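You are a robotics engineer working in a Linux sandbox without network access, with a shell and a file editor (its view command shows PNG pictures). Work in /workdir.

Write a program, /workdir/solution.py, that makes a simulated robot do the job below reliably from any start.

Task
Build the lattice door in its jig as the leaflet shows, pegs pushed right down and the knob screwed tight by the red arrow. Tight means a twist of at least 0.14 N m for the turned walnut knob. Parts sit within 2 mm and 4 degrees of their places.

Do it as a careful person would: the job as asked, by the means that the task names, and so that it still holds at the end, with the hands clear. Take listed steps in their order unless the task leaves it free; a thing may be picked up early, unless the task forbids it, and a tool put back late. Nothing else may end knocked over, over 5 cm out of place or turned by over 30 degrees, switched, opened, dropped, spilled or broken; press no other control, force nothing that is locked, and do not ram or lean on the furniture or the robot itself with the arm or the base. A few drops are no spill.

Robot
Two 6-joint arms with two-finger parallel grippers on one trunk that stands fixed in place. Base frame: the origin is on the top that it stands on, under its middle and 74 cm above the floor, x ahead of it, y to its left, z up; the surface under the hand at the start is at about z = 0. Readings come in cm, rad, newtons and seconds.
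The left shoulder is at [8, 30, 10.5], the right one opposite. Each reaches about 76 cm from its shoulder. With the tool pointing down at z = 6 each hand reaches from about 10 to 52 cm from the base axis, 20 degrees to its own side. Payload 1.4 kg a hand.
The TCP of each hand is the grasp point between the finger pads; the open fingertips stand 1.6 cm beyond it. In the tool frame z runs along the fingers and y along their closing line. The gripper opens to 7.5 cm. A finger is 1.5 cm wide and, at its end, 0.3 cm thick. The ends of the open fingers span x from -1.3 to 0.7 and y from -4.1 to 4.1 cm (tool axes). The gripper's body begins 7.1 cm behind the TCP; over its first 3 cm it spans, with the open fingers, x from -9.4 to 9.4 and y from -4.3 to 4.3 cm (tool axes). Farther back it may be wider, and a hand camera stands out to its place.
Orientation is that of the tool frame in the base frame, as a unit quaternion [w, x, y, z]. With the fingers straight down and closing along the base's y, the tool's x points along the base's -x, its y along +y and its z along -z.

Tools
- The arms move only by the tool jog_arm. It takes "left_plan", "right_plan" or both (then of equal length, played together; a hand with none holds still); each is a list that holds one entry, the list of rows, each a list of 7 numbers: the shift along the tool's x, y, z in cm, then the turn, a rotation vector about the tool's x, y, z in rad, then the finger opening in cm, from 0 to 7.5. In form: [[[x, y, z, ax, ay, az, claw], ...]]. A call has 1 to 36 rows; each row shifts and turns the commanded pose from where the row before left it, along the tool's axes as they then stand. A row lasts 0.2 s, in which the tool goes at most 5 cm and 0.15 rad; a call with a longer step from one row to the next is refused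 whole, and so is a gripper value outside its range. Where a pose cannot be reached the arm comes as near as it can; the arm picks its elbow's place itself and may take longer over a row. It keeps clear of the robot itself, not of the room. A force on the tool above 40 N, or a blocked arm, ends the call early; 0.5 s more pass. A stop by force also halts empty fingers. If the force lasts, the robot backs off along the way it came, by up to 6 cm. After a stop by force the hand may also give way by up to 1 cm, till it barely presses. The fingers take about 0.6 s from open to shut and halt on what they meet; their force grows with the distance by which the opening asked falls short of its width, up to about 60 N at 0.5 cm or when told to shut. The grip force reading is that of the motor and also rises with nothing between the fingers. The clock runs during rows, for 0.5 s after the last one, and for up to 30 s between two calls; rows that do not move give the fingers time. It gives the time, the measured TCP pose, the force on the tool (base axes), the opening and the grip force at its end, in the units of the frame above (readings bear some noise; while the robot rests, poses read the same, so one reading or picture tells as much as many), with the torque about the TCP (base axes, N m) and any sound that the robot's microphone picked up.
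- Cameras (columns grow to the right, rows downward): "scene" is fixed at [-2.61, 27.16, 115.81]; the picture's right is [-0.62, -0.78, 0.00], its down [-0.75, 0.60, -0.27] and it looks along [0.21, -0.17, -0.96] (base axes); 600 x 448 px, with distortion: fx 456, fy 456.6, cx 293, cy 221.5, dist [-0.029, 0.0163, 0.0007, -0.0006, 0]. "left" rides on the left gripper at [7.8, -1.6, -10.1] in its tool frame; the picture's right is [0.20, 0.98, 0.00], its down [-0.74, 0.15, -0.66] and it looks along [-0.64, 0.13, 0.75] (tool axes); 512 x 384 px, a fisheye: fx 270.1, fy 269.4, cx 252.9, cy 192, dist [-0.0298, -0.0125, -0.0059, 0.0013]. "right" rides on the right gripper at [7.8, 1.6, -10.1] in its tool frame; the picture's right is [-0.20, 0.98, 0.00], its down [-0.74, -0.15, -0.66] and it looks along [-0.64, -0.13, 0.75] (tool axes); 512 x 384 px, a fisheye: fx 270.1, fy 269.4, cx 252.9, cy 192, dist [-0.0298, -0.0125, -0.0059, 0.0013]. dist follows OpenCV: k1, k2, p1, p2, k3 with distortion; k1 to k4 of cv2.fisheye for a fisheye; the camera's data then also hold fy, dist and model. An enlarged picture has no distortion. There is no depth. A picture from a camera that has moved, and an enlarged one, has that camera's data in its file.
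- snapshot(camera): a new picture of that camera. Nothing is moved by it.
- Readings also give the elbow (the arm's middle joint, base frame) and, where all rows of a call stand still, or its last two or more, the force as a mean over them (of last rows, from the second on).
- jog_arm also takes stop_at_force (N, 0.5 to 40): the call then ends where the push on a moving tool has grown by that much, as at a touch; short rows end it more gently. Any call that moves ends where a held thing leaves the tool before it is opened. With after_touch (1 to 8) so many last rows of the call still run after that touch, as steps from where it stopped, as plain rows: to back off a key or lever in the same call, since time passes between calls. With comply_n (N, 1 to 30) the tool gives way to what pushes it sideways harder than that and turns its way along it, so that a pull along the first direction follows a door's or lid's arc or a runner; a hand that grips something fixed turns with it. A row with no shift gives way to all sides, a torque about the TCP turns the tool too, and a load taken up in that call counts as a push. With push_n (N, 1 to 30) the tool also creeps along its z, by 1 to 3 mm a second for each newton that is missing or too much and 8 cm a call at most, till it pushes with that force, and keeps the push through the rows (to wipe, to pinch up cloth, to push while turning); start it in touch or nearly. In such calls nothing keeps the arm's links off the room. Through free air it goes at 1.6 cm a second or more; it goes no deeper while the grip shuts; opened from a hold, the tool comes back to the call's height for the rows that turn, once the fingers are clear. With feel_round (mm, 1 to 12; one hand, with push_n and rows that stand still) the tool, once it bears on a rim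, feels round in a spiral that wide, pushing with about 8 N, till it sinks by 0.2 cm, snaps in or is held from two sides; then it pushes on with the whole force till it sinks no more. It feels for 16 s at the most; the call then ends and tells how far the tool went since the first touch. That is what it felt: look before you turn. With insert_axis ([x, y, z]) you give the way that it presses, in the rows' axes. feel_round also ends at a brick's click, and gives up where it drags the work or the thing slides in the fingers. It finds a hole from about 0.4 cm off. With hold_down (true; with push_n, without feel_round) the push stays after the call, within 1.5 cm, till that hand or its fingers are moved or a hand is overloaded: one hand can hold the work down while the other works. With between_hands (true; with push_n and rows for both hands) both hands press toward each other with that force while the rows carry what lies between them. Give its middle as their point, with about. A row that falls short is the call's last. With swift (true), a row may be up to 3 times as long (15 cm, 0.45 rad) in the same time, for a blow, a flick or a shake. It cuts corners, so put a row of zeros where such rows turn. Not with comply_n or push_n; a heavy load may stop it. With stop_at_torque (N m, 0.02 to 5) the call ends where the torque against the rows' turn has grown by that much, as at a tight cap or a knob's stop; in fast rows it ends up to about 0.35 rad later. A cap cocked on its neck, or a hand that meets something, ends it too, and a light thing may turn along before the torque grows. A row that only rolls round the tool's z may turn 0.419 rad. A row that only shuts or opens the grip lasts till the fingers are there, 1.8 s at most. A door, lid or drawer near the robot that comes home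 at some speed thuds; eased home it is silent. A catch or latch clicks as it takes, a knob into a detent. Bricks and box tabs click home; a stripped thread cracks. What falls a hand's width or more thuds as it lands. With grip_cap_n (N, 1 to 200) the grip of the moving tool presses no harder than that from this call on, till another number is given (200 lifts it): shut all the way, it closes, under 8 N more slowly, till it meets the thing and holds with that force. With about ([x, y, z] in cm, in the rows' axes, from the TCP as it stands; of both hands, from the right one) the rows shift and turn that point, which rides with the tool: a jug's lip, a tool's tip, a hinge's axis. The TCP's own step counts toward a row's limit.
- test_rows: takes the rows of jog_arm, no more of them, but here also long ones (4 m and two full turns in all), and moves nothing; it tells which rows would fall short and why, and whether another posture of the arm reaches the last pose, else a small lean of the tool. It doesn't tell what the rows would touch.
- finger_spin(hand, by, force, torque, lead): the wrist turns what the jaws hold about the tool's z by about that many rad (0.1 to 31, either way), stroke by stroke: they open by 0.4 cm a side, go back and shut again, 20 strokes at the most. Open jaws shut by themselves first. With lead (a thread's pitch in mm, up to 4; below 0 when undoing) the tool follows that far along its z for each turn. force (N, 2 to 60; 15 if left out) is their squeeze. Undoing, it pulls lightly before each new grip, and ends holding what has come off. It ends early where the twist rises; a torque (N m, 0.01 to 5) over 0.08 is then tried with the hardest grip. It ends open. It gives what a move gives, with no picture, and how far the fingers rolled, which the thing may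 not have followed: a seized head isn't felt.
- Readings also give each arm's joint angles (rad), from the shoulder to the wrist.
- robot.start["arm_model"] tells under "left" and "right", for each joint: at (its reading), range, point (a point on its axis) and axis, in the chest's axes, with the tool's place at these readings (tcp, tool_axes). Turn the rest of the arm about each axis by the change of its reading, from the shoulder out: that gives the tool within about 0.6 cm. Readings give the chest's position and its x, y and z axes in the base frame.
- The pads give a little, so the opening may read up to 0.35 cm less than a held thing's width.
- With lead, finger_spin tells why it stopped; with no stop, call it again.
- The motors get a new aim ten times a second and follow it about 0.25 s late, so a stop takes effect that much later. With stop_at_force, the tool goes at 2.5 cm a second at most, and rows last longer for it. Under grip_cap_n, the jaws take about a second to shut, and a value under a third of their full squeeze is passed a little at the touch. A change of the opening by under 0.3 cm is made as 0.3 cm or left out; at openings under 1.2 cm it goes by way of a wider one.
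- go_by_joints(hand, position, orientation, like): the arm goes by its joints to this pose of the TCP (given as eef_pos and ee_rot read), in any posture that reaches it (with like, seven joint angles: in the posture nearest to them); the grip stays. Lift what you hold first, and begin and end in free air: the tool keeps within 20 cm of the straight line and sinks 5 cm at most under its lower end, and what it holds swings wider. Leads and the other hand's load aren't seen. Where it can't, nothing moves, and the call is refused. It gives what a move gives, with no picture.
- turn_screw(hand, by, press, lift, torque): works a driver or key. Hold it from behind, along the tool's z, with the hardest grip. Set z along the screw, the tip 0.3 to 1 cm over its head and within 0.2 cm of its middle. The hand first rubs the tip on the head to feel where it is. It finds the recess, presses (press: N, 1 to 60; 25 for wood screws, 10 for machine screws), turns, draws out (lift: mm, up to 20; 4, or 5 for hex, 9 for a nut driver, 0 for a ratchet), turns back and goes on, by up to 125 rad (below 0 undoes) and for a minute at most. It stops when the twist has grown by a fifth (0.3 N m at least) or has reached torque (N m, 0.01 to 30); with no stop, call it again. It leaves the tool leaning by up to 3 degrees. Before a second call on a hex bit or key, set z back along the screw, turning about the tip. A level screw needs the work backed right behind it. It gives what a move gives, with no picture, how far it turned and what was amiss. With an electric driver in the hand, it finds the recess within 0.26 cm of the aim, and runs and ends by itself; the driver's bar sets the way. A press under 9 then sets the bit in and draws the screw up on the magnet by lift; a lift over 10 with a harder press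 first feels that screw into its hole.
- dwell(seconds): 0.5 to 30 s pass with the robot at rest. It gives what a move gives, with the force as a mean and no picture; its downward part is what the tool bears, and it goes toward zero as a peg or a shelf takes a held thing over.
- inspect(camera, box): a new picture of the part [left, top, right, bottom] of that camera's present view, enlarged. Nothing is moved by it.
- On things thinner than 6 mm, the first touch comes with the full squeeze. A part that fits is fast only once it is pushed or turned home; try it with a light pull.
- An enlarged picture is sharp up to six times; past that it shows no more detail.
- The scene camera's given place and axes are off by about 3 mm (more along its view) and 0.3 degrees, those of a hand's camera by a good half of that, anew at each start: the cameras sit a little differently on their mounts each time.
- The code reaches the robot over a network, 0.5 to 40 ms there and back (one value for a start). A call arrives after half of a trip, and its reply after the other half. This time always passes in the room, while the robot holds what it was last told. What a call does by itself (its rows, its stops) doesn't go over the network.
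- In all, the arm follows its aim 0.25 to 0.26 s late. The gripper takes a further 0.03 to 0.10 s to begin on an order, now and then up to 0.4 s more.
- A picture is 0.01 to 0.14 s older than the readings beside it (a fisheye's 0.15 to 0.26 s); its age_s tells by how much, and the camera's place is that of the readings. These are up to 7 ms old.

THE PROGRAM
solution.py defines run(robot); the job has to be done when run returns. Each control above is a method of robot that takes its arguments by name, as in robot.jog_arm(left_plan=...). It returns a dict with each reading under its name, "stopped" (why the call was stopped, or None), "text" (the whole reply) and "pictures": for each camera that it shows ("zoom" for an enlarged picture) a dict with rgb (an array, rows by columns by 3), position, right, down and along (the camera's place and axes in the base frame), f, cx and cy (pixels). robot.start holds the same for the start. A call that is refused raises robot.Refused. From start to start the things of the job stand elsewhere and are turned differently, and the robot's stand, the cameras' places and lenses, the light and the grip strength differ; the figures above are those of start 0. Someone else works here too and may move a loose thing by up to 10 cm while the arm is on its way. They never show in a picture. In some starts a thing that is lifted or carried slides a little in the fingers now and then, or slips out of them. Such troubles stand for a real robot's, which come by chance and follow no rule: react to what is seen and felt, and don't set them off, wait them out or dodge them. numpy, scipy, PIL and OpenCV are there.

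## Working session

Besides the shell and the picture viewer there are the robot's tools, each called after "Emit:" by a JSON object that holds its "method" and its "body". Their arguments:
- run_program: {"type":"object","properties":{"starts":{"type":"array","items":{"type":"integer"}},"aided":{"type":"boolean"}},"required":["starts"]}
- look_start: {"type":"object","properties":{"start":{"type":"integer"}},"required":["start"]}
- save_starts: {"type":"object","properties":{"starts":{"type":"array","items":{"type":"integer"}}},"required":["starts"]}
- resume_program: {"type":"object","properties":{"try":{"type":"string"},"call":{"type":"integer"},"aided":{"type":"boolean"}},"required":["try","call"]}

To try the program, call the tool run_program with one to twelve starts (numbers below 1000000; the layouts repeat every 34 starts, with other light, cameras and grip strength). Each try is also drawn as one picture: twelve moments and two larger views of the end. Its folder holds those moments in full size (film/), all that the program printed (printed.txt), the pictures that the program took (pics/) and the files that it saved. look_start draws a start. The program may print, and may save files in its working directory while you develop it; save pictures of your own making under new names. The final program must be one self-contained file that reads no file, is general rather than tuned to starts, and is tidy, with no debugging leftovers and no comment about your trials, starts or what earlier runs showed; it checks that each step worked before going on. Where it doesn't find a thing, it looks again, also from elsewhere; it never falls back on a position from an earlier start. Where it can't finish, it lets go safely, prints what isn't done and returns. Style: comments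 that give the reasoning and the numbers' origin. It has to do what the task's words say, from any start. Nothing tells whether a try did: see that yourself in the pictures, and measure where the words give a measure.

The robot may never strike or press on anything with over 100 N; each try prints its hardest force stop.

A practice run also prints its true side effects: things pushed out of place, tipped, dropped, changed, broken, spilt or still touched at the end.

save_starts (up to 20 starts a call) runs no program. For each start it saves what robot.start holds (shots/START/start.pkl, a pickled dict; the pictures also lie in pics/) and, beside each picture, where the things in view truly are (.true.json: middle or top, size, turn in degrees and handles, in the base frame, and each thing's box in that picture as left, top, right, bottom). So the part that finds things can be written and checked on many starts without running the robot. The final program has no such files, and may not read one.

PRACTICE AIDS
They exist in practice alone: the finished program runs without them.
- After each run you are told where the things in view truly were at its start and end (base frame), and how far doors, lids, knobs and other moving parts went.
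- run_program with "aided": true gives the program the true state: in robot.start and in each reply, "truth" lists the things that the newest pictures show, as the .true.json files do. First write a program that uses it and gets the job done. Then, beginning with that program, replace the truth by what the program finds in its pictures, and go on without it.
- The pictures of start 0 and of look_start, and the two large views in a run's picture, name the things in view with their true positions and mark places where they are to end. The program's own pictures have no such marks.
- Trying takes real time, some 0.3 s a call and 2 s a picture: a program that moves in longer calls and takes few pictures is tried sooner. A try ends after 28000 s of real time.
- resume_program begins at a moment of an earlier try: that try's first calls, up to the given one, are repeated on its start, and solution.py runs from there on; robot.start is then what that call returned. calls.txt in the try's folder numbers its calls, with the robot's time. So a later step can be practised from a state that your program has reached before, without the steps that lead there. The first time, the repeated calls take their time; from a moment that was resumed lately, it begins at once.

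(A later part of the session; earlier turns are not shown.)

```bash
cd /workdir; wc -l parts/*; ls runs | tail -15; cat build.py; cat src/dbg.py; cat src/ed.py
```

```text
   107 parts/00_head.py
    86 parts/10_shapes.py
   212 parts/15_things.py
   250 parts/20_vision.py
   385 parts/30_arm.py
   207 parts/40_bench.py
   499 parts/50_survey.py
   195 parts/60_handling.py
   153 parts/70_plan.py
   258 parts/80_fitting.py
   111 parts/85_knob.py
   157 parts/90_job.py
  2620 total
037_start5
037_start8
037_start9
038_start1
038_start10
038_start11
038_start12
038_start14
038_start15
038_start16
038_start22
038_start30
038_start4
038_start6
038_start7
import glob,sys,re
src=''.join(open(f).read() for f in sorted(glob.glob('/workdir/parts/*.py')))
args=sys.argv[1:]
if args and args[0]=='final':
    src=''.join(l for l in src.splitlines(True) if '#DBG' not in l)
else:
    src+='\n'+open('/workdir/src/dbg.py').read()
    for a in args: src+='\n'+open(a).read()
open('/workdir/solution.py','w').write(src.rstrip()+'\n')
compile(src,'solution.py','exec')
import pickle, time
from PIL import Image
np.set_printoptions(precision=3,suppress=True,linewidth=200)
def draw(view,traces=(),k=1,gain=1.3):
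    im=cv2.resize(np.clip(view.rgb*float(gain),0,255).astype(np.uint8),None,fx=k,fy=k,interpolation=cv2.INTER_CUBIC)
    for t in traces:
        if t.view is not view: continue
        ag=getattr(t,'agreed',np.ones(len(t.pixels)))
        for p,a in zip(t.pixels,ag):
            cv2.circle(im,tuple(int(round(x)) for x in ((p+.5)*k-.5)*16),16,(0,255,0) if a>.3 else (255,255,0) if a>.1 else (255,0,0),-1,cv2.LINE_AA,4)
    return im
_n=[0]
def dump(tag,view,*fits):
    if tag in NODUMP: return
    _n[0]+=1
    Image.fromarray(draw(view,[t for f in fits if f for t in f.traces])).save('d%04d_%s.jpg'%(_n[0],tag),quality=88)
def deg(six): return np.r_[six[:3],np.degrees(six[3:])]

VIEWS=[]
def keep_view(arm,view):
    view.arm=arm.name;view.number=len(VIEWS);view.q=arm.q;view.width=arm.width;VIEWS.append(view)
def pack(v):
    return dict(rgb=v.rgb,f=v.f,cx=v.centre[0],cy=v.centre[1],camera=v.camera,pal=(v.palette.offset,v.palette.gain,v.palette.doubt),balls=v.balls,
      blockers=[(1 if s is FINGERS[1] else -1 if s is FINGERS[-1] else 0,w,m) for s,w,m in v.blockers if s in (FINGERS[1],FINGERS[-1],PALM)],arm=v.arm,q=v.q,width=v.width,seed=tuple(getattr(v,'seed',())))
def unpack(d):
    p=Palette();p.offset,p.gain,p.doubt=d['pal']
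    v=View(d,d['camera'],p,[(FINGERS[k] if k else PALM,w,m) for k,w,m in d['blockers']]);v.balls=d['balls'];v.arm=d['arm'];v.q=d['q'];v.width=d['width'];v.seed=d.get('seed');return v
def save(name,**k): pickle.dump(k,open(name,'wb'))
_log=[None]
def log(*a):
    if _log[0] is None: _log[0]=open('log.txt','w');_log.append(time.time())
    print('%4d'%(time.time()-_log[1]),*a,file=_log[0],flush=True)

class Counted:
    def __init__(s,robot,n=0,limit=2700): watchdog(limit);s.r=robot;s.n=n;s.start=robot.start;s.Refused=robot.Refused
    def __getattr__(s,k):
        f=getattr(s.r,k)
        def g(**a):
            s.n+=1;return f(**a)
        return g
def _ids(robot):
    o={'robot':robot,'Bench':Bench,'Arm':Arm,'Thing':Thing,'Palette':Palette}
    for i,k in enumerate(KINDS): o['k%d'%i]=k
    for i,k in enumerate(s for st in STEPS for s in st): o['s%d'%i]=k
    return o
def checkpoint(bench,tag):
    robot=bench.arms[0].robot;ids={id(v):k for k,v in _ids(robot).items()}
    class P(pickle.Pickler):
        def persistent_id(s,o): return ids.get(id(o))
    for a in bench.arms: a.reply={k:v for k,v in a.reply.items() if k!='pictures'}
    with open('cp_%d.pkl'%robot.n,'wb') as f: P(f).dump(bench)
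    log('CHECKPOINT',robot.n,tag)
def restore(robot,path):
    ids=_ids(robot)
    class U(pickle.Unpickler):
        def persistent_load(s,k): return ids[k]
    if robot is not None: robot.n=int(path.split('_')[-1][:-4])
    return U(open(path,'rb')).load()
def face(t):
    up=t.pose[2,:3];k=np.abs(up).argmax();return ('+' if up[k]>0 else '-')+'xyz'[k]
def inventory(bench):
    log([sum(t.kind is k for t in bench.loose) for k in KINDS],' '.join('%s%s(%.0f,%.0f,%.1f)'%(t.kind.name[:3],face(t),*t.place) for t in bench.loose))
NODUMP=('align','spot','mount','side')
import signal, threading, os, sys
def watchdog(seconds):
    def boom(*a): raise SystemExit('watchdog')
    try: signal.signal(signal.SIGALRM,boom);signal.alarm(seconds)
    except ValueError: pass
    t=threading.Timer(seconds+20,lambda:os._exit(3));t.daemon=True;t.start()
def sub(f,a,b):
    s=open('/workdir/parts/'+f).read();assert s.count(a)==1,(f,a,s.count(a));open('/workdir/parts/'+f,'w').write(s.replace(a,b))
def between(f,a,z,b):
    s=open('/workdir/parts/'+f).read();assert s.count(a)==1,(f,a,s.count(a));i=s.index(a);j=s.index(z,i+1) if z else len(s);open('/workdir/parts/'+f,'w').write(s[:i]+b+s[j:])
```

```bash
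cd /workdir; cat parts/00_head* parts/10_shapes* parts/15_things*
```

```text
"""Build the lattice door in its jig.

The arms' readings are degrees off and the joints of the door have about half a millimetre of play, so the
work is guided by sight: models of the jig and of the parts are fitted to the edges in enlarged pictures.
The jig tells where a hand truly is, the fit of a held part tells how it sits in the fingers, and the hand
is moved till the part stands over its place. Lengths are in cm, angles in rad; a pose is a 4 x 4 matrix.
"""
import collections
import itertools
import math

import cv2
import numpy as np
from scipy.linalg import block_diag
from scipy.spatial import ConvexHull
from scipy.spatial.distance import cdist
from scipy.spatial.transform import Rotation

# ---------------------------------------------------------------------------------------------- geometry

X, Y, Z = np.eye(3)


def unit(v):
    return v / (np.linalg.norm(v, axis=-1, keepdims=True) + 1e-12)


def rot(vector):
    return cv2.Rodrigues(np.asarray(vector, float))[0]


def rotvec(matrix):
    return Rotation.from_matrix(matrix).as_rotvec()


def swung(a, b):
    """The shortest turn from one direction to another."""
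    return rot(unit(np.cross(a, b)) * math.atan2(np.linalg.norm(np.cross(a, b)), a @ b))


def pose(place=(0, 0, 0), axes=None):
    result = np.eye(4)
    result[:3, 3] = place
    if axes is not None:
        result[:3, :3] = axes
    return result


def turned(vector):
    return pose(axes=rot(vector))


def inv(a):
    return pose(-a[:3, :3].T @ a[:3, 3], a[:3, :3].T)


def apply(a, points):
    return np.asarray(points, float) @ a[:3, :3].T + a[:3, 3]


def shifted(a, by):
    return pose(by) @ a


def twist(six):
    """A small motion, given as three shifts and three turns, as a pose."""
    return pose(six[:3], rot(six[3:]))


def untwist(a):
    return np.concatenate([a[:3, 3], rotvec(a[:3, :3])])


def spread(frame, deviations):
    """The covariance of a twist that has these standard deviations in a frame, as seen outside that frame."""
    axes = frame[:3, :3]
    carry = np.block([[axes, np.cross(frame[:3, 3], axes.T).T], [0 * axes, axes]]) * deviations
    return carry @ carry.T


def blend(a, b, share):
    """The pose that lies this share of the straight way from a to b."""
    axes = a[:3, :3] @ rot(share * rotvec(a[:3, :3].T @ b[:3, :3]))
    return pose(a[:3, 3] + share * (b[:3, 3] - a[:3, 3]), axes)


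def gap(a, b):
    """The distance and the angle between two poses."""
    cosine = (np.sum(a[:3, :3] * b[:3, :3]) - 1) / 2
    return float(np.linalg.norm(a[:3, 3] - b[:3, 3])), math.acos(min(1.0, max(-1.0, cosine)))


def line(start, end, step):
    """Poses along the straight way, at most a step (and 0.04 rad for each cm of it) apart."""
    distance, angle = gap(start, end)
    count = max(1, math.ceil(max(distance / step, angle / min(0.13, 0.04 * step + 0.01))))
    return [blend(start, end, (k + 1) / count) for k in range(count)]


def heading(vector):
    return math.atan2(vector[1], vector[0])


def wrap(angle):
    return (angle + math.pi) % (2 * math.pi) - math.pi


# ------------------------------------------------------------------------------------------------ shapes

MAT, BLACK, BLUE, PLY, BEECH, CHERRY, WALNUT, MAPLE, WHITE, BRASS, OTHER = range(11)


class Block:
    """A convex piece of one material: its corners, its faces' planes and its edges."""

    def __init__(self, corners, material):
        hull = ConvexHull(corners)
        self.corners, self.material = hull.points[hull.vertices], material
        self.planes = hull.equations[np.unique(np.round(hull.equations, 5) + 0.0, axis=0, return_index=True)[1]]
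        self.edges = []
        for i, (triangle, beside) in enumerate(zip(hull.simplices, hull.neighbors)):
            for k, j in enumerate(beside):
                one, other = hull.equations[i, :3], hull.equations[j, :3]
                if j > i and one @ other < 0.99999:
                    self.edges.append((*hull.points[np.delete(triangle, k)], one, other))

    def depth(self, points):
        """How far points lie inside (negative outside)."""
        return -(points @ self.planes[:, :3].T + self.planes[:, 3]).max(axis=-1)


def box(xs, ys, zs, material):
    return Block(list(itertools.product(xs, ys, zs)), material)


def lathe(profile, material, at=(0, 0)):
    """A round piece about an upright axis, from (radius, height) pairs."""
    angles = np.arange(24) * math.pi / 12
    return Block([(at[0] + r * math.cos(a), at[1] + r * math.sin(a), z) for r, z in profile for a in angles], material)


def ring(x, y, z, radius):
    angles = np.arange(13) * math.pi / 6
    radius *= 1.025  # the middles of the twelve chords then lie on the circle
    return [(x + radius * math.cos(a), y + radius * math.sin(a), z) for a in angles]


class Shape:
    """A rigid union of blocks, with sample points along the edges that show and along marks on top faces."""

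    def __init__(self, blocks, marks=(), spacing=0.3):
        self.blocks = blocks
        corners = np.vstack([b.corners for b in blocks])
        self.low, self.high = corners.min(axis=0), corners.max(axis=0)
        self.radius = np.linalg.norm(corners, axis=1).max()
        most = max(len(b.planes) for b in blocks)
        self.planes = np.array([np.resize(b.planes, (most, 4)) for b in blocks])
        lines = [(*edge, b.material) for b in blocks for edge in b.edges]
        lines += [(np.array(a), np.array(b), Z, Z, OTHER) for mark in marks for a, b in zip(mark, mark[1:])]
        rows = []
        for a, b, one, other, material in lines:
            length = np.linalg.norm(b - a)
            count = max(math.ceil(length / spacing), 2 if length > 0.35 else 1)
            for share in (np.arange(count) + 0.5) / count:
                rows.append([*(a + share * (b - a)), *(b - a) / count, *one, *other, material])
        rows = np.array(rows)
        points, one, other = rows[:, :3], rows[:, 6:9], rows[:, 9:12]
        # An edge that lies within the union, or on a face that runs on into the next block, does not show.
        covered = [self.depth(points + 0.01 * (a - 0.5 * b)) > 0 for a, b in ((one, other), (other, one))]
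        hollow = self.depth(points + 0.01 * (one + other)) > 0
        mark = rows[:, 12] == OTHER
        keep = mark | ~(covered[0] | covered[1]) | (hollow & (covered[0] != covered[1]))
        self.rows, self.hollow = rows[keep], (hollow | mark)[keep]
        self.hollow_face = np.where(covered[0][:, None], other, one)[keep]
        self.smooth = (np.sum(one * other, axis=1) > 0.5)[keep] & ~self.hollow

    def depth(self, points):
        return -(points @ self.planes[..., :3].transpose(0, 2, 1) + self.planes[:, None, :, 3]).max(axis=2).min(axis=0)

    def hides(self, eye, points, margin):
        """Which points (in the shape's frame) lie behind the shape, grown by a margin, as seen from eye."""
        rays = points - eye
        with np.errstate(divide="ignore", invalid="ignore"):
            a, b = (self.low - margin - eye) / rays, (self.high + margin - eye) / rays
            hidden = np.maximum(np.minimum(a, b).max(axis=1), 0) < np.minimum(np.maximum(a, b).min(axis=1), 1)
            if hidden.any():
                slope = self.planes[..., :3] @ rays[hidden].T
                cross = (margin - self.planes[..., 3] - self.planes[..., :3] @ eye)[..., None] / slope
                enter, leave = np.where(slope < 0, cross, 0).max(axis=1), np.where(slope >= 0, cross, 1).min(axis=1)
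                hidden[hidden] = (np.maximum(enter, 0) < np.minimum(leave, 1)).any(axis=0)
        return hidden


# ------------------------------------------------------------------------------- the jig and the parts
# All sizes were measured in enlarged pictures of the things themselves.

BOARD = 1.2  # the jig's board, on which the door lies
STOP_X, STOP_Y = 9.935, 12.435  # inner faces of the jig's corner stops
ARROW = [(-10.3, 0, BOARD), (-12.11, 1.21, BOARD), (-12.11, -1.21, BOARD), (-10.3, 0, BOARD)]
CORNERS = list(itertools.product((-1, 1), repeat=2))
STUD = np.array([0, -0.2, 1.2])  # the middle of the knob's stud, which stands a little outward on its stile


def jig_shape():
    blocks = [box((-12.5, 12.5), (-15, 15), (0, BOARD), PLY),
              box((-6.936, 6.936), (-9.44, 9.44), (BOARD, BOARD + 0.39), BLUE)]
    for a, b in CORNERS:
        for xs, ys in (((-3.99, 0.856), (0, 0.856)), ((0, 0.856), (-3.99, 0))):
            blocks.append(box(a * np.add(STOP_X, xs), b * np.add(STOP_Y, ys), (BOARD, BOARD + 0.54), BEECH))
    return Shape(blocks, [ARROW] + [ring(a * 11.41, b * 13.92, BOARD, 0.4) for a, b in CORNERS], spacing=0.53)


def teeth(half_length, notches, width):
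    """The stretches of a part's length that are left between its notches."""
    ends = [-half_length] + [x + side * width / 2 for x in notches for side in (-1, 1)] + [half_length]
    return list(zip(ends[::2], ends[1::2]))


def member_shape(half_length, lap_side, notches, studded=False, d=(2.635, 1.3, 0.8, 0.56, 0.6, 0.43, 1.3, 0.3, 0.4)):
    """A stile (its end laps below, lap_side -1) or a rail (laps above), with blind notches toward +y."""
    lap, half_width, half_height, notch, deep, hole, inset, stud, floor = d
    shoulder, back = half_length - lap, half_width - deep
    width, height = (-half_width, half_width), (-half_height, half_height)
    blocks = [box((-shoulder, shoulder), (-half_width, back), height, CHERRY),
              box((-shoulder, shoulder), (back, half_width), (-half_height, -floor), CHERRY)]
    blocks += [box(xs, (back, half_width), (-floor, half_height), CHERRY) for xs in teeth(shoulder, notches, notch)]
    blocks += [box((end * shoulder, end * half_length), width, (0, lap_side * half_height), CHERRY) for end in (-1, 1)]
    if studded:
        blocks.append(lathe([(stud, half_height), (stud, 1.5), (stud - 0.1, 1.6)], BRASS, STUD))
    top = max(0, lap_side * half_height)
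    return Shape(blocks, [ring(end * (half_length - inset), 0, top, hole) for end in (-1, 1)])


def bar_shape(half_length, notch_side, notches, d=(0.25, 0.6, 0.56, -0.02)):
    """A lattice bar, halved from above (notch_side 1) or from below (-1) where the other bars cross it."""
    half_width, half_height, notch, floor = d
    width = (-half_width, half_width)
    blocks = [box((-half_length, half_length), width, (notch_side * floor, -notch_side * half_height), MAPLE)]
    blocks += [box(xs, width, (notch_side * floor, notch_side * half_height), MAPLE)
               for xs in teeth(half_length, notches, notch)]
    return Shape(blocks)


def brace_shape(d=(3.15, 0.2, 0.6, 0.2)):
    """A corner brace, both ends pointed at a right angle."""
    half_length, half_width, half_height, point = d
    return Shape([Block([(a * (half_length - point * abs(b)), b * half_width, c * half_height)
                         for a, c in CORNERS for b in (-1, 0, 1)], WALNUT)], spacing=0.2)


def peg_shape(d=(0.4, 1.4, 0.1, 0.14)):
    radius, half, ease, rise = d
    return Shape([lathe([(radius - ease, -half), (radius, rise - half), (radius, half - rise), (radius - ease, half)],
                        WALNUT)], spacing=0.15)


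def knob_shape():
    return Shape([lathe([(0.91, -1.25), (0.91, -0.98), (0.7, -0.34)], WALNUT),
                  lathe([(0.7, -0.34), (1.4, 0.2), (1.4, 1.07), (1.28, 1.25)], WALNUT)], spacing=0.2)


def tray_shape(d=(11.16, 13.46, 0.9, -2.6, 10.52, 1.2, 1.92, 1.22, 6.6, 3.59, 6.8, 0.66, 0.58, 0.44)):
    """The parts board with its block for pegs and its low combs."""
    x, y, top, near, far, side, high, comb, long, inner, outer, slot, slit, hole = d
    blocks = [box((-x, x), (-y, y), (0, top), PLY), box((near, far), (-12 - side, -12 + side), (top, high), BEECH)]
    for rows, middle, spans in (((long,), 6, teeth(7.2, (-6, -3, 0, 3, 6), slot)),
                                ((inner, outer), -6.1, teeth(2.8, (-1.6, 1.6), slit))):
        blocks += [box((a * row - 0.5, a * row + 0.5), np.add(middle, ys), (top, comb), BEECH)
                   for row in rows for a in (-1, 1) for ys in spans]
    return Shape(blocks, [ring(at, -12, high, hole) for at in (-1, 2.3, 5.6, 8.9)], spacing=0.53)


JIG, TRAY = jig_shape(), tray_shape()

DOWN = np.diag([-1.0, 1, -1])  # the tool's axes with the fingers straight down
TIP_CORNERS = np.array([(0.7, 0, 1.6), (-0.45, 0, 1.6)])
# The tool's pose in a part's frame, and the width between the pads. A grip that comes askew squares the part up
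# as it shuts, and so turns into another grip (after).
Grip = collections.namedtuple("Grip", "cost tool width after", defaults=(None,))
LEANS = np.arange(-0.8, 0.61, 0.2)  # below 0 the camera goes down; beyond these, it or the palm meets the bench


def fingers_at(lean, x, floor, flip=0):
    """The tool pointing down but for a lean, its lowest tip corner at the floor and its pads' middle over x."""
    axes = rot(flip * math.pi * Z) @ DOWN @ rot(lean * Y)
    corners, pad = TIP_CORNERS @ axes.T, axes @ (0, 0, 1.1)
    return pose((x - pad[0], -pad[1], floor - corners[:, 2].min()), axes)


class Kind:
    """A kind of part: its shape, the poses in which it looks the same (twins), and the ways to hold it, each
    of which stands for its twins too. A long part lies along its x and a round one along its z; +z is up in
    the door."""

    def __init__(self, name, shape, half, turns=1, reversible=False):
        self.name, self.shape, self.half = name, shape, np.array(half)
        self.material, self.round = shape.blocks[0].material, turns > 2
        self.twins = np.array([turned(2 * math.pi * k / turns * Z) @ turned(end * math.pi * X)
                               for k in range(turns) for end in range(1 + reversible)])
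        faces, flips = range(2 if reversible else 4), range(3 - turns)
        # The ways in which it can lie along a heading. On its side, the knob's slim foot sinks by 0.33 rad.
        if self.round:
            rests = [turned(angle * Y) for angle in ((0, math.pi / 2) if reversible else (0, 1.24, -1.24, math.pi))]
        else:
            rests = [turned(flip * math.pi * Z) @ turned(face * math.pi / 2 * X) for flip in flips for face in faces]
        corners = np.vstack([block.corners for block in shape.blocks if block.material != BRASS])
        self.rests = [shifted(rest, -apply(rest, corners)[:, 2].min() * Z) for rest in rests]
        self.grips = sorted(self.round_grips() if self.round else self.long_grips(faces, flips), key=lambda grip: grip.cost)
        self.last_resorts = [] if self.round else list(self.awkward_grips(faces, flips))
        r = self.half.min()
        self.spheres = np.array([(*place, r) for place in itertools.product(
            *(np.linspace(r - h, h - r, math.ceil((h - r) / max(r, 0.4) / 0.7) + 1) for h in self.half))])

    def section(self, face):
        """With this face up: the turn that brings it there, the half width and height, and the height for the
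        fingertips, which stay 0.2 cm above the underside if they can."""
        width, height = self.half[1:][::-1 if face % 2 else 1]
        return turned(face * math.pi / 2 * X), width, height, max(0.2 - height, height - 1.05) if height > 0.3 else 0.03 - height

    def long_grips(self, faces, flips):
        """Across any face, anywhere short of the ends."""
        for face, flip, share, lean in itertools.product(faces, flips, np.linspace(-0.7, 0.7, 13 if self.half[0] > 5 else 7), LEANS):
            turn, width, _, floor = self.section(face)
            # The camera sees only what lies ahead of the fingers, so it is better to have a little more there.
            cost = 3 * abs(lean) + 3 * abs(share + 0.1 * (2 * flip - 1))
            yield Grip(cost, turn @ fingers_at(lean, share * self.half[0], floor, flip), 2 * width)

    def awkward_grips(self, faces, flips):
        """For a part that lies far off or close beside something, and only to bring it elsewhere: a bar by its very
        end, a brace from end to end, or any part with the hand canted about it, one fingertip near the ground."""
        for face, flip, lean in itertools.product(faces, flips, LEANS):
            turn, width, height, floor = self.section(face)
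            if self.half[0] < 3.5:
                for aside in (-0.2, 0, 0.2, 0.4):
                    tool = turned(math.pi / 2 * Z) @ fingers_at(lean, aside, floor)
                    yield Grip(3 + 3 * abs(lean) + abs(aside), turn @ tool, 2 * self.half[0] - 0.1)
            elif self.half[1] < 0.3:
                for x in (0.8 - self.half[0], self.half[0] - 0.8):
                    yield Grip(3 + 3 * abs(lean), turn @ fingers_at(lean, x, floor, flip), 2 * width)
            for share, cant in itertools.product((-0.7, -0.35, 0, 0.35, 0.7), (-0.6, -0.4, -0.2, 0.2, 0.4, 0.6)):
                askew = 2 * width * math.cos(cant) + 0.8 * abs(math.sin(cant))
                tips = max(floor, 0.03 - height + (askew / 2 + 0.9) * abs(math.sin(cant)))
                if tips < height - 0.4:
                    square = fingers_at(lean, share * self.half[0], 0, flip)
                    tool = pose((0, (height - tips) * math.tan(cant) / 2, tips), rot(cant * X)) @ square
                    cost = 3 + 3 * math.hypot(lean, 1.3 * cant) + abs(share)
                    yield Grip(cost, turn @ tool, askew, Grip(cost, turn @ shifted(square, tips * Z), 2 * width))

    def round_grips(self):
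        """By the upper end: from above, and from the side for a part that lies. Taken with a lean of 0.84 rad to
        one side, it stands when the hand leans by 0.73 rad to the other."""
        radius, height = self.half[1:]
        for lean in LEANS[1:]:
            yield Grip(3 * abs(lean), fingers_at(lean, 0, height - (0.9 if radius < 1 else 1.05)), 2 * radius)
        for flip, lean in itertools.product((0, 1), np.arange(-0.84, 0.6, 0.14)):
            tool = fingers_at(lean, 0.55 - height, max(0.03 - radius, -0.8), flip)
            yield Grip(1 + 3 * abs(lean), turned(math.pi / 2 * Y) @ tool, 2 * radius)

    def rest_of(self, where):
        """The rest that has the same side up as this pose."""
        return max(self.rests, key=lambda rest: ((rest @ self.twins)[:, 2, :3] @ where[2, :3]).max())

    def turns_left(self, where):
        """How many quarter turns a pose is from upright."""
        return round(math.acos(np.clip((where @ self.twins)[:, 2, 2].max(), -1, 1)) / (math.pi / 2))


STUDDED = Kind("studded stile", member_shape(12.35, -1, (-5, 0, 5), True), (12.35, 1.3, 0.8))
PLAIN = Kind("plain stile", member_shape(12.35, -1, (-5, 0, 5)), (12.35, 1.3, 0.8))
RAIL = Kind("rail", member_shape(9.85, 1, (-2.5, 2.5)), (9.85, 1.3, 0.8))
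LONG = Kind("long bar", bar_shape(10.3, 1, (-5, 0, 5)), (10.3, 0.25, 0.6), 2)
SHORT = Kind("short bar", bar_shape(7.8, -1, (-2.5, 2.5)), (7.8, 0.25, 0.6), 2)
BRACE = Kind("brace", brace_shape(), (3.15, 0.2, 0.6), 2, True)
PEG = Kind("peg", peg_shape(), (0.4, 0.4, 1.4), 24, True)
KNOB = Kind("knob", knob_shape(), (1.4, 1.4, 1.25), 24)
KINDS = [STUDDED, PLAIN, RAIL, LONG, SHORT, BRACE, PEG, KNOB]


class Slot:
    """A part's place in the jig's frame. Each guide (slot, x, y, axes) names an earlier part that it has to
    meet at that point, along those axes."""

    def __init__(self, kind, x, y, height, yaw=0.0, guides=()):
        self.kind, self.pose, self.guides = kind, pose((x, y, BOARD + height), rot(yaw * math.pi * Z)), guides


def leaflet():
    """The leaflet's steps, each a list of slots whose order is free. The red arrow lies toward -x."""
    stiles = {a: Slot(kind, a * 8.55, 0, 0.8, a / 2) for a, kind in ((-1, STUDDED), (1, PLAIN))}
    rails = {b: Slot(RAIL, 0, b * 11.05, 0.8, (b + 1) / 2, [(stiles[a], a * 8.55, b * 11.05, "xy") for a in stiles])
             for b in (-1, 1)}
    pegs = [Slot(PEG, a * 8.55, b * 11.05, 1.4, 0, [(rails[b], a * 8.55, b * 11.05, "xy")]) for a, b in CORNERS]
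    longs = {a: Slot(LONG, a * 2.5, 0, 1.0, 0.5, [(rails[b], a * 2.5, b * 10, "xy") for b in rails]) for a in (-1, 1)}
    shorts = {b: Slot(SHORT, 0, b * 5, 1.0, 0, [(stiles[a], a * 7.5, b * 5, "xy") for a in stiles]
                      + [(longs[a], a * 2.5, b * 5, "xy") for a in longs]) for b in (0, -1, 1)}
    braces = [Slot(BRACE, a * 5, b * 7.5, 1.0, -a * b / 4,
                   [(longs[a], a * 2.75, b * 9.75, "x"), (rails[b], a * 2.75, b * 9.75, "y"),
                    (stiles[a], a * 7.25, b * 5.25, "x"), (shorts[b], a * 7.25, b * 5.25, "y")]) for a, b in CORNERS]
    knob = Slot(KNOB, STUD[1] - 8.55, 0, 2.85, 0, [(stiles[-1], -8.55, 0, "xy")])
    return [[stiles[-1]], [stiles[1]], list(rails.values()), pegs, list(longs.values()), list(shorts.values()),
            braces, [knob]]


STEPS = leaflet()
```

```bash
cd /workdir; cat parts/20_vision*
```

```text
# ------------------------------------------------------------------------------------------------ vision

# Materials as log(R/G), log(G/B) with their scatter, and the range of log(G) about that of lit plywood.
# Adding 14 to the 8-bit values undoes the toe of the sRGB curve, so that shade leaves these ratios alone.
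COLOURS = np.array([
    (-0.048, 0.028, 0.030, -1.40, -0.10),  # mat
    (0.040, 0.050, 0.040, -2.50, -0.80),  # black
    (-0.138, -0.057, 0.030, -0.70, 0.40),  # blue
    (0.163, 0.329, 0.040, -0.90, 0.35),  # plywood
    (0.273, 0.426, 0.045, -1.00, 0.30),  # beech
    (0.515, 0.415, 0.055, -1.40, -0.10),  # cherry
    (0.305, 0.230, 0.055, -2.00, -0.50),  # walnut
    (0.110, 0.205, 0.035, -0.60, 0.60),  # maple
    (0.028, 0.056, 0.030, -0.50, 0.80),  # white
    (0.220, 0.850, 0.120, -1.60, 0.50),  # brass
], np.float32)
# Side faces take on the colour of what lies beside them, so each material may partly pass for some others.
KIN = np.eye(OTHER + 1, dtype=np.float32)
KIN[MAPLE, [PLY, BEECH, WHITE]] = 0.35, 0.35, 0.5
KIN[WALNUT, [CHERRY, BLACK]] = 0.45, 0.25
KIN[CHERRY, WALNUT] = 0.3


def chroma(rgb):
    return np.log(rgb + np.float32(14)) @ np.array([[1, 0, 0], [-1, 1, 1], [0, -1, 0]], np.float32)


class Palette:
    """Tells materials apart for one camera, whose cast and gain are taken from the jig's plywood and panel."""

    def __init__(self):
        self.offset, self.gain, self.doubt = np.array([0, 0, math.log(150)], np.float32), 1.0, 2.0

    def learn(self, plywood, panel):
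        plywood, panel = chroma(plywood), chroma(panel)
        span = COLOURS[PLY, :2] - COLOURS[BLUE, :2]
        self.gain = float((plywood - panel)[:2] @ span / (span @ span))
        middle = (plywood + panel)[:2] / 2 - self.gain * (COLOURS[PLY, :2] + COLOURS[BLUE, :2]) / 2
        self.offset, self.doubt = np.array([*middle, plywood[2]], np.float32), 1.0

    def shares(self, rgb):
        """The likelihood of each material, along a new last axis."""
        c = (chroma(rgb) - self.offset)[..., None]
        hue = (c[..., 0, :] / self.gain - COLOURS[:, 0]) ** 2 + (c[..., 1, :] / self.gain - COLOURS[:, 1]) ** 2
        light = np.maximum(np.maximum(COLOURS[:, 3] - c[..., 2, :], c[..., 2, :] - COLOURS[:, 4]), 0)
        misfit = (hue / COLOURS[:, 2] ** 2 + (light / 0.12) ** 2) / self.doubt ** 2
        weight = (1 + misfit / 8) ** -5
        weight = np.concatenate([weight, np.full_like(weight[..., :1], 0.002)], axis=-1)
        return weight / weight.sum(axis=-1, keepdims=True)


def shaded(eye, points, balls):
    """Which points lie behind one of these spheres as seen from an eye."""
    rays, hidden = points - eye, np.zeros(len(points), bool)
    lengths = np.linalg.norm(rays, axis=1)
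    for ball, radius in zip(balls[:, :3] - eye, balls[:, 3]):
        ahead = np.clip(rays @ ball / lengths, 0, lengths)
        hidden |= (ball @ ball + ahead * (ahead - 2 * rays @ ball / lengths) < radius ** 2) & (ahead > 0)
    return hidden


class View:
    """A picture without distortion, the pose of its camera, and the bodies of the robot that block it."""

    def __init__(self, picture, camera, palette, blockers=()):
        self.rgb, self.f = picture["rgb"], picture["f"]
        self.centre = np.array([picture["cx"], picture["cy"]])
        self.camera, self.palette, self.blockers = camera, palette, list(blockers)
        self.size, self.balls = np.array(self.rgb.shape[1::-1]), np.zeros((0, 4))

    def project(self, points):
        local = apply(inv(self.camera), points)
        return self.centre + self.f * local[..., :2] / np.maximum(local[..., 2:], 0.1)

    def inside(self, pixels, border=2):
        return np.all((pixels >= border) & (pixels <= self.size - 1 - border), axis=-1)

    def rays(self, pixels):
        flat = (np.asarray(pixels, float) - self.centre) / self.f
        return unit(flat @ self.camera[:3, :2].T + self.camera[:3, 2])

    def on_level(self, pixels, height):
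        rays = self.rays(pixels)
        return self.camera[:3, 3] + rays * ((height - self.camera[2, 3]) / np.minimum(rays[..., 2:], -0.02))

    def hidden(self, points, bodies=()):
        """Which points are behind one of the bodies, each a (shape, pose, margin), or behind the robot."""
        hidden = shaded(self.camera[:3, 3], points, self.balls)
        for shape, where, margin in itertools.chain(bodies, self.blockers):
            back = inv(where)
            hidden |= shape.hides(apply(back, self.camera[:3, 3]), apply(back, points), margin)
        return hidden

    def colours(self, pixels, blur=0.0):
        image = cv2.GaussianBlur(self.rgb, (0, 0), blur) if blur else self.rgb
        grid = np.ascontiguousarray(pixels, np.float32)
        return cv2.remap(image.astype(np.float32), grid, None, cv2.INTER_LINEAR, borderMode=cv2.BORDER_REPLICATE)


class Trace:
    """The edge samples of some bodies that show in one view, and how they slide across themselves in the
    picture when all the bodies move by a small twist in a given frame."""

    def __init__(self, view, bodies, frame, others):
        eye, found = view.camera[:3, 3], []
        for number, (shape, where) in enumerate(bodies):
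            rows = shape.rows
            sight = unit(apply(inv(where), eye) - rows[:, :3])
            one, other = np.sum(rows[:, 6:9] * sight, axis=1), np.sum(rows[:, 9:12] * sight, axis=1)
            outline = ((one > 0) != (other > 0)) & ~shape.hollow
            # A crease beside a face that is seen almost edge-on merges with the outline next to it.
            crease = np.where(shape.hollow, np.sum(shape.hollow_face * sight, axis=1), np.minimum(one, other)) > 0.08
            shows = outline | (crease & ~shape.smooth)
            rows, axes = rows[shows], where[:3, :3].T
            found.append(np.column_stack([apply(where, rows[:, :3]), rows[:, 3:6] @ axes,
                                          (rows[:, 6:9] + rows[:, 9:12]) @ axes, rows[:, 12], outline[shows],
                                          np.full(len(rows), number), np.flatnonzero(shows)]))
        found = np.vstack(found)
        found = found[view.inside(view.project(found[:, :3]), 3)]
        found = found[~view.hidden(found[:, :3], [(shape, where, -0.01) for shape, where in bodies] + list(others))]
        self.view, self.points, self.pixels = view, found[:, :3], view.project(found[:, :3])
        self.material, self.body, self.row = (found[:, k].astype(int) for k in (9, 11, 12))
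        self.outline = found[:, 10] > 0
        along = (view.project(self.points + 0.01 * found[:, 3:6]) - self.pixels) * 100
        self.length = np.linalg.norm(along, axis=1)
        self.weight = np.minimum(self.length / 4, 1)  # samples less than 4 px apart tell the same thing
        self.along = unit(along)
        across = self.along[:, ::-1] * [1, -1]
        local = apply(inv(view.camera), self.points)
        push = np.column_stack([across, -np.sum(across * local[:, :2], axis=1) / local[:, 2]]) * view.f / local[:, 2:]
        push = push @ view.camera[:3, :3].T
        outward = np.where(np.sum(push * found[:, 6:9], axis=1) < 0, -1.0, 1.0)[:, None]
        self.across, push = across * outward, push * outward @ frame[:3, :3]
        self.slide = np.hstack([push, np.cross(apply(inv(frame), self.points), push)])

    def read(self, stride, reach):
        """Along each sample's normal, from -reach to reach strides: the size of the colour step, and a
        response from 0 to 1 that tells how much the place looks like this edge of this material."""
        steps = np.arange(-reach - 2, reach + 3) * stride
        sideways = self.along * np.clip(self.length / 4, 0.5, 1.5 * stride)[:, None]
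        grid = self.pixels[:, None] + steps[:, None] * self.across[:, None]
        grid = np.vstack([grid - sideways[:, None], grid, grid + sideways[:, None]])
        colour = self.view.colours(grid, 0.5 * stride if stride > 1 else 0).reshape(3, -1, len(steps), 3).mean(axis=0)
        own = (self.view.palette.shares(colour) @ KIN[self.material, :, None])[..., 0]
        within, beyond = own[:, :-4], own[:, 4:]
        self.step = np.linalg.norm(colour[:, 3:-1] - colour[:, 1:-3], axis=2)
        contrast = self.step / (colour[:, 2:-2].mean(axis=2) + 30)
        edge = contrast ** 2 / (contrast ** 2 + 0.12 ** 2)
        crest = self.step / (cv2.dilate(self.step, np.ones((1, 3))) + 1e-6)
        edge *= crest ** 2
        fits = np.where(self.outline[:, None], within * (1 - 0.5 * beyond), 0.8 * np.sqrt(within * beyond))
        fits[self.material == OTHER] = 0.7
        self.response = edge * (0.15 + 0.85 * fits)


class Fit:
    """The result of match: the motion found, its covariance, and how well the edges then agree."""

    def __init__(self, motion, covariance=None, score=0.0, support=0.0, traces=()):
        self.motion, self.covariance, self.score, self.support, self.traces = motion, covariance, score, support, traces
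        self.sound = score > 0.16 + 4 / (support + 1)  # few samples agree by chance more easily


def search(slide, response, weight, mean, covariance, rng):
    """The twist that puts the most samples on edges: a cross-entropy search, then a sweep along each main
    axis, since the few samples that fix a long part along its length count little in the search."""
    count, width = response.shape
    start = np.arange(count) * width
    root = np.linalg.cholesky(covariance)
    slide, weighted = (slide @ root).astype(np.float32), (response * weight[:, None]).astype(np.float32)
    centre = np.linalg.solve(root, mean)

    def merit(tries, table):
        index = np.clip(tries.astype(np.float32) @ slide.T + width / 2, 0, width - 1).astype(np.int32)
        return table.ravel()[index + start].sum(axis=1) - 0.15 * np.sum((tries - centre) ** 2, axis=1)

    best, spread = np.zeros(6), np.eye(6)
    for blur in (1.6, 1.3, 1.0, 0.8):
        table = cv2.GaussianBlur(weighted, (9, 1), blur) * blur
        tries = np.vstack([np.zeros(6), best, best + rng.standard_normal((300, 6)) @ spread.T])
        elite = tries[np.argsort(-merit(tries, table))[:20]]
        best = elite[0]
        spread = np.linalg.cholesky((elite - best).T @ (elite - best) / len(elite) + 1e-4 * np.eye(6))
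    for axis in np.tile(np.linalg.eigh(slide.T @ slide)[1].T[::-1], (2, 1)):
        tries = best + np.linspace(-1, 1, 41)[:, None] ** 3 * 3 * axis
        best = tries[np.argmax(merit(tries, table))]
    return root @ best


def polish(traces, reach, mean, covariance, start):
    """Robust least squares on the nearest edge crests, found to a fraction of a pixel. Blur makes dark things
    look slimmer and bright ones stouter, so a seventh unknown lets the whole outline swell."""
    slide, step, response, weight, outline = (np.concatenate([getattr(t, name) for t in traces])
                                              for name in ("slide", "step", "response", "weight", "outline"))
    left, here, right = step[:, :-2], step[:, 1:-1], step[:, 2:]
    crests = np.arange(1 - reach, reach) + 0.5 * (left - right) / np.minimum(left - 2 * here + right, -1e-6)
    strength = np.where((here >= left) & (here > right), response[:, 1:-1], 0)
    slide, mean, found = np.column_stack([slide, outline]), np.append(mean, 0), np.append(start, 0)
    prior, each = block_diag(np.linalg.inv(covariance), 1 / 0.3 ** 2), np.arange(len(slide))
    for width in (1.5, 1.2, 0.9, 0.7, 0.6, 0.6):
        pull = strength * np.exp(-0.5 * ((crests - (slide @ found)[:, None]) / width) ** 2)
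        nearest = pull.argmax(axis=1)
        # A good crest is true to 0.4 px; twice that allows for errors that do not average out along an edge.
        trust = weight * pull[each, nearest] / 0.8 ** 2
        information = slide.T @ (trust[:, None] * slide) + prior
        found = np.linalg.solve(information, slide.T @ (trust * crests[each, nearest]) + prior @ mean)
    agreed = (strength * np.exp(-0.5 * (crests - (slide @ found)[:, None]) ** 2)).max(axis=1)
    for trace, share in zip(traces, np.split(agreed, np.cumsum([len(t.weight) for t in traces])[:-1])):
        trace.agreed = share
    for trace, b in zip(traces, np.split(crests[each, nearest] - slide @ found, np.cumsum([len(t.weight) for t in traces])[:-1])): trace.miss, trace.swell = b, found[6]  #DBG
    return found[:6], np.linalg.inv(information)[:6, :6], float(agreed @ weight), float(weight.sum())


def match(views, bodies, frame, doubt, others=()):
    """Find the common motion of the bodies, each a (shape, pose), that lays their edges on those in the
    views. doubt holds the standard deviations (or the covariance) of that motion's twist in the given frame."""
    prior = np.diag(np.square(doubt)) if np.ndim(doubt) == 1 else doubt
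    rng, total, window, result = np.random.default_rng(0), np.eye(4), prior, Fit(np.eye(4))
    settled = 0
    for _ in range(7):
        motion = frame @ total @ inv(frame)
        moved = [(shape, motion @ where) for shape, where in bodies]
        traces = [t for t in (Trace(view, moved, frame @ total, others) for view in views) if len(t.weight)]
        if sum(len(t.weight) for t in traces) < 6:
            return Fit(np.eye(4))
        slide = np.vstack([t.slide for t in traces])
        scatter = np.percentile(np.sqrt(np.sum(slide @ window * slide, axis=1)), 85)
        stride, mean = max(1.0, scatter / 5), -untwist(total)
        reach = 4 if settled else int(np.clip(3 * scatter / stride + 2, 5, 15))
        for trace in traces:
            trace.read(stride, reach)
        six = np.zeros(6)
        if not settled:
            six = search(slide / stride, np.vstack([t.response for t in traces]),
                         np.concatenate([t.weight for t in traces]), mean if window is prior else six, window, rng)
        if stride > 1:
            # What is left to search is about a stride across the edges, and no more than before along them.
            left = np.linalg.inv(slide.T @ slide / len(slide) / (0.9 * stride) ** 2 + np.linalg.inv(window))
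            total, window = total @ twist(six), (left + left.T) / 2
            continue
        six, covariance, agreed, weight = polish(traces, reach, mean, prior, six)
        total = total @ twist(six)
        result = Fit(frame @ total @ inv(frame), covariance, agreed / weight, weight, traces)
        settled += 1
        if np.abs(slide @ six).max() < 1.0 or settled > 2:
            break
        window = 0.01 * window if scatter > 0.5 else window
    return result
```

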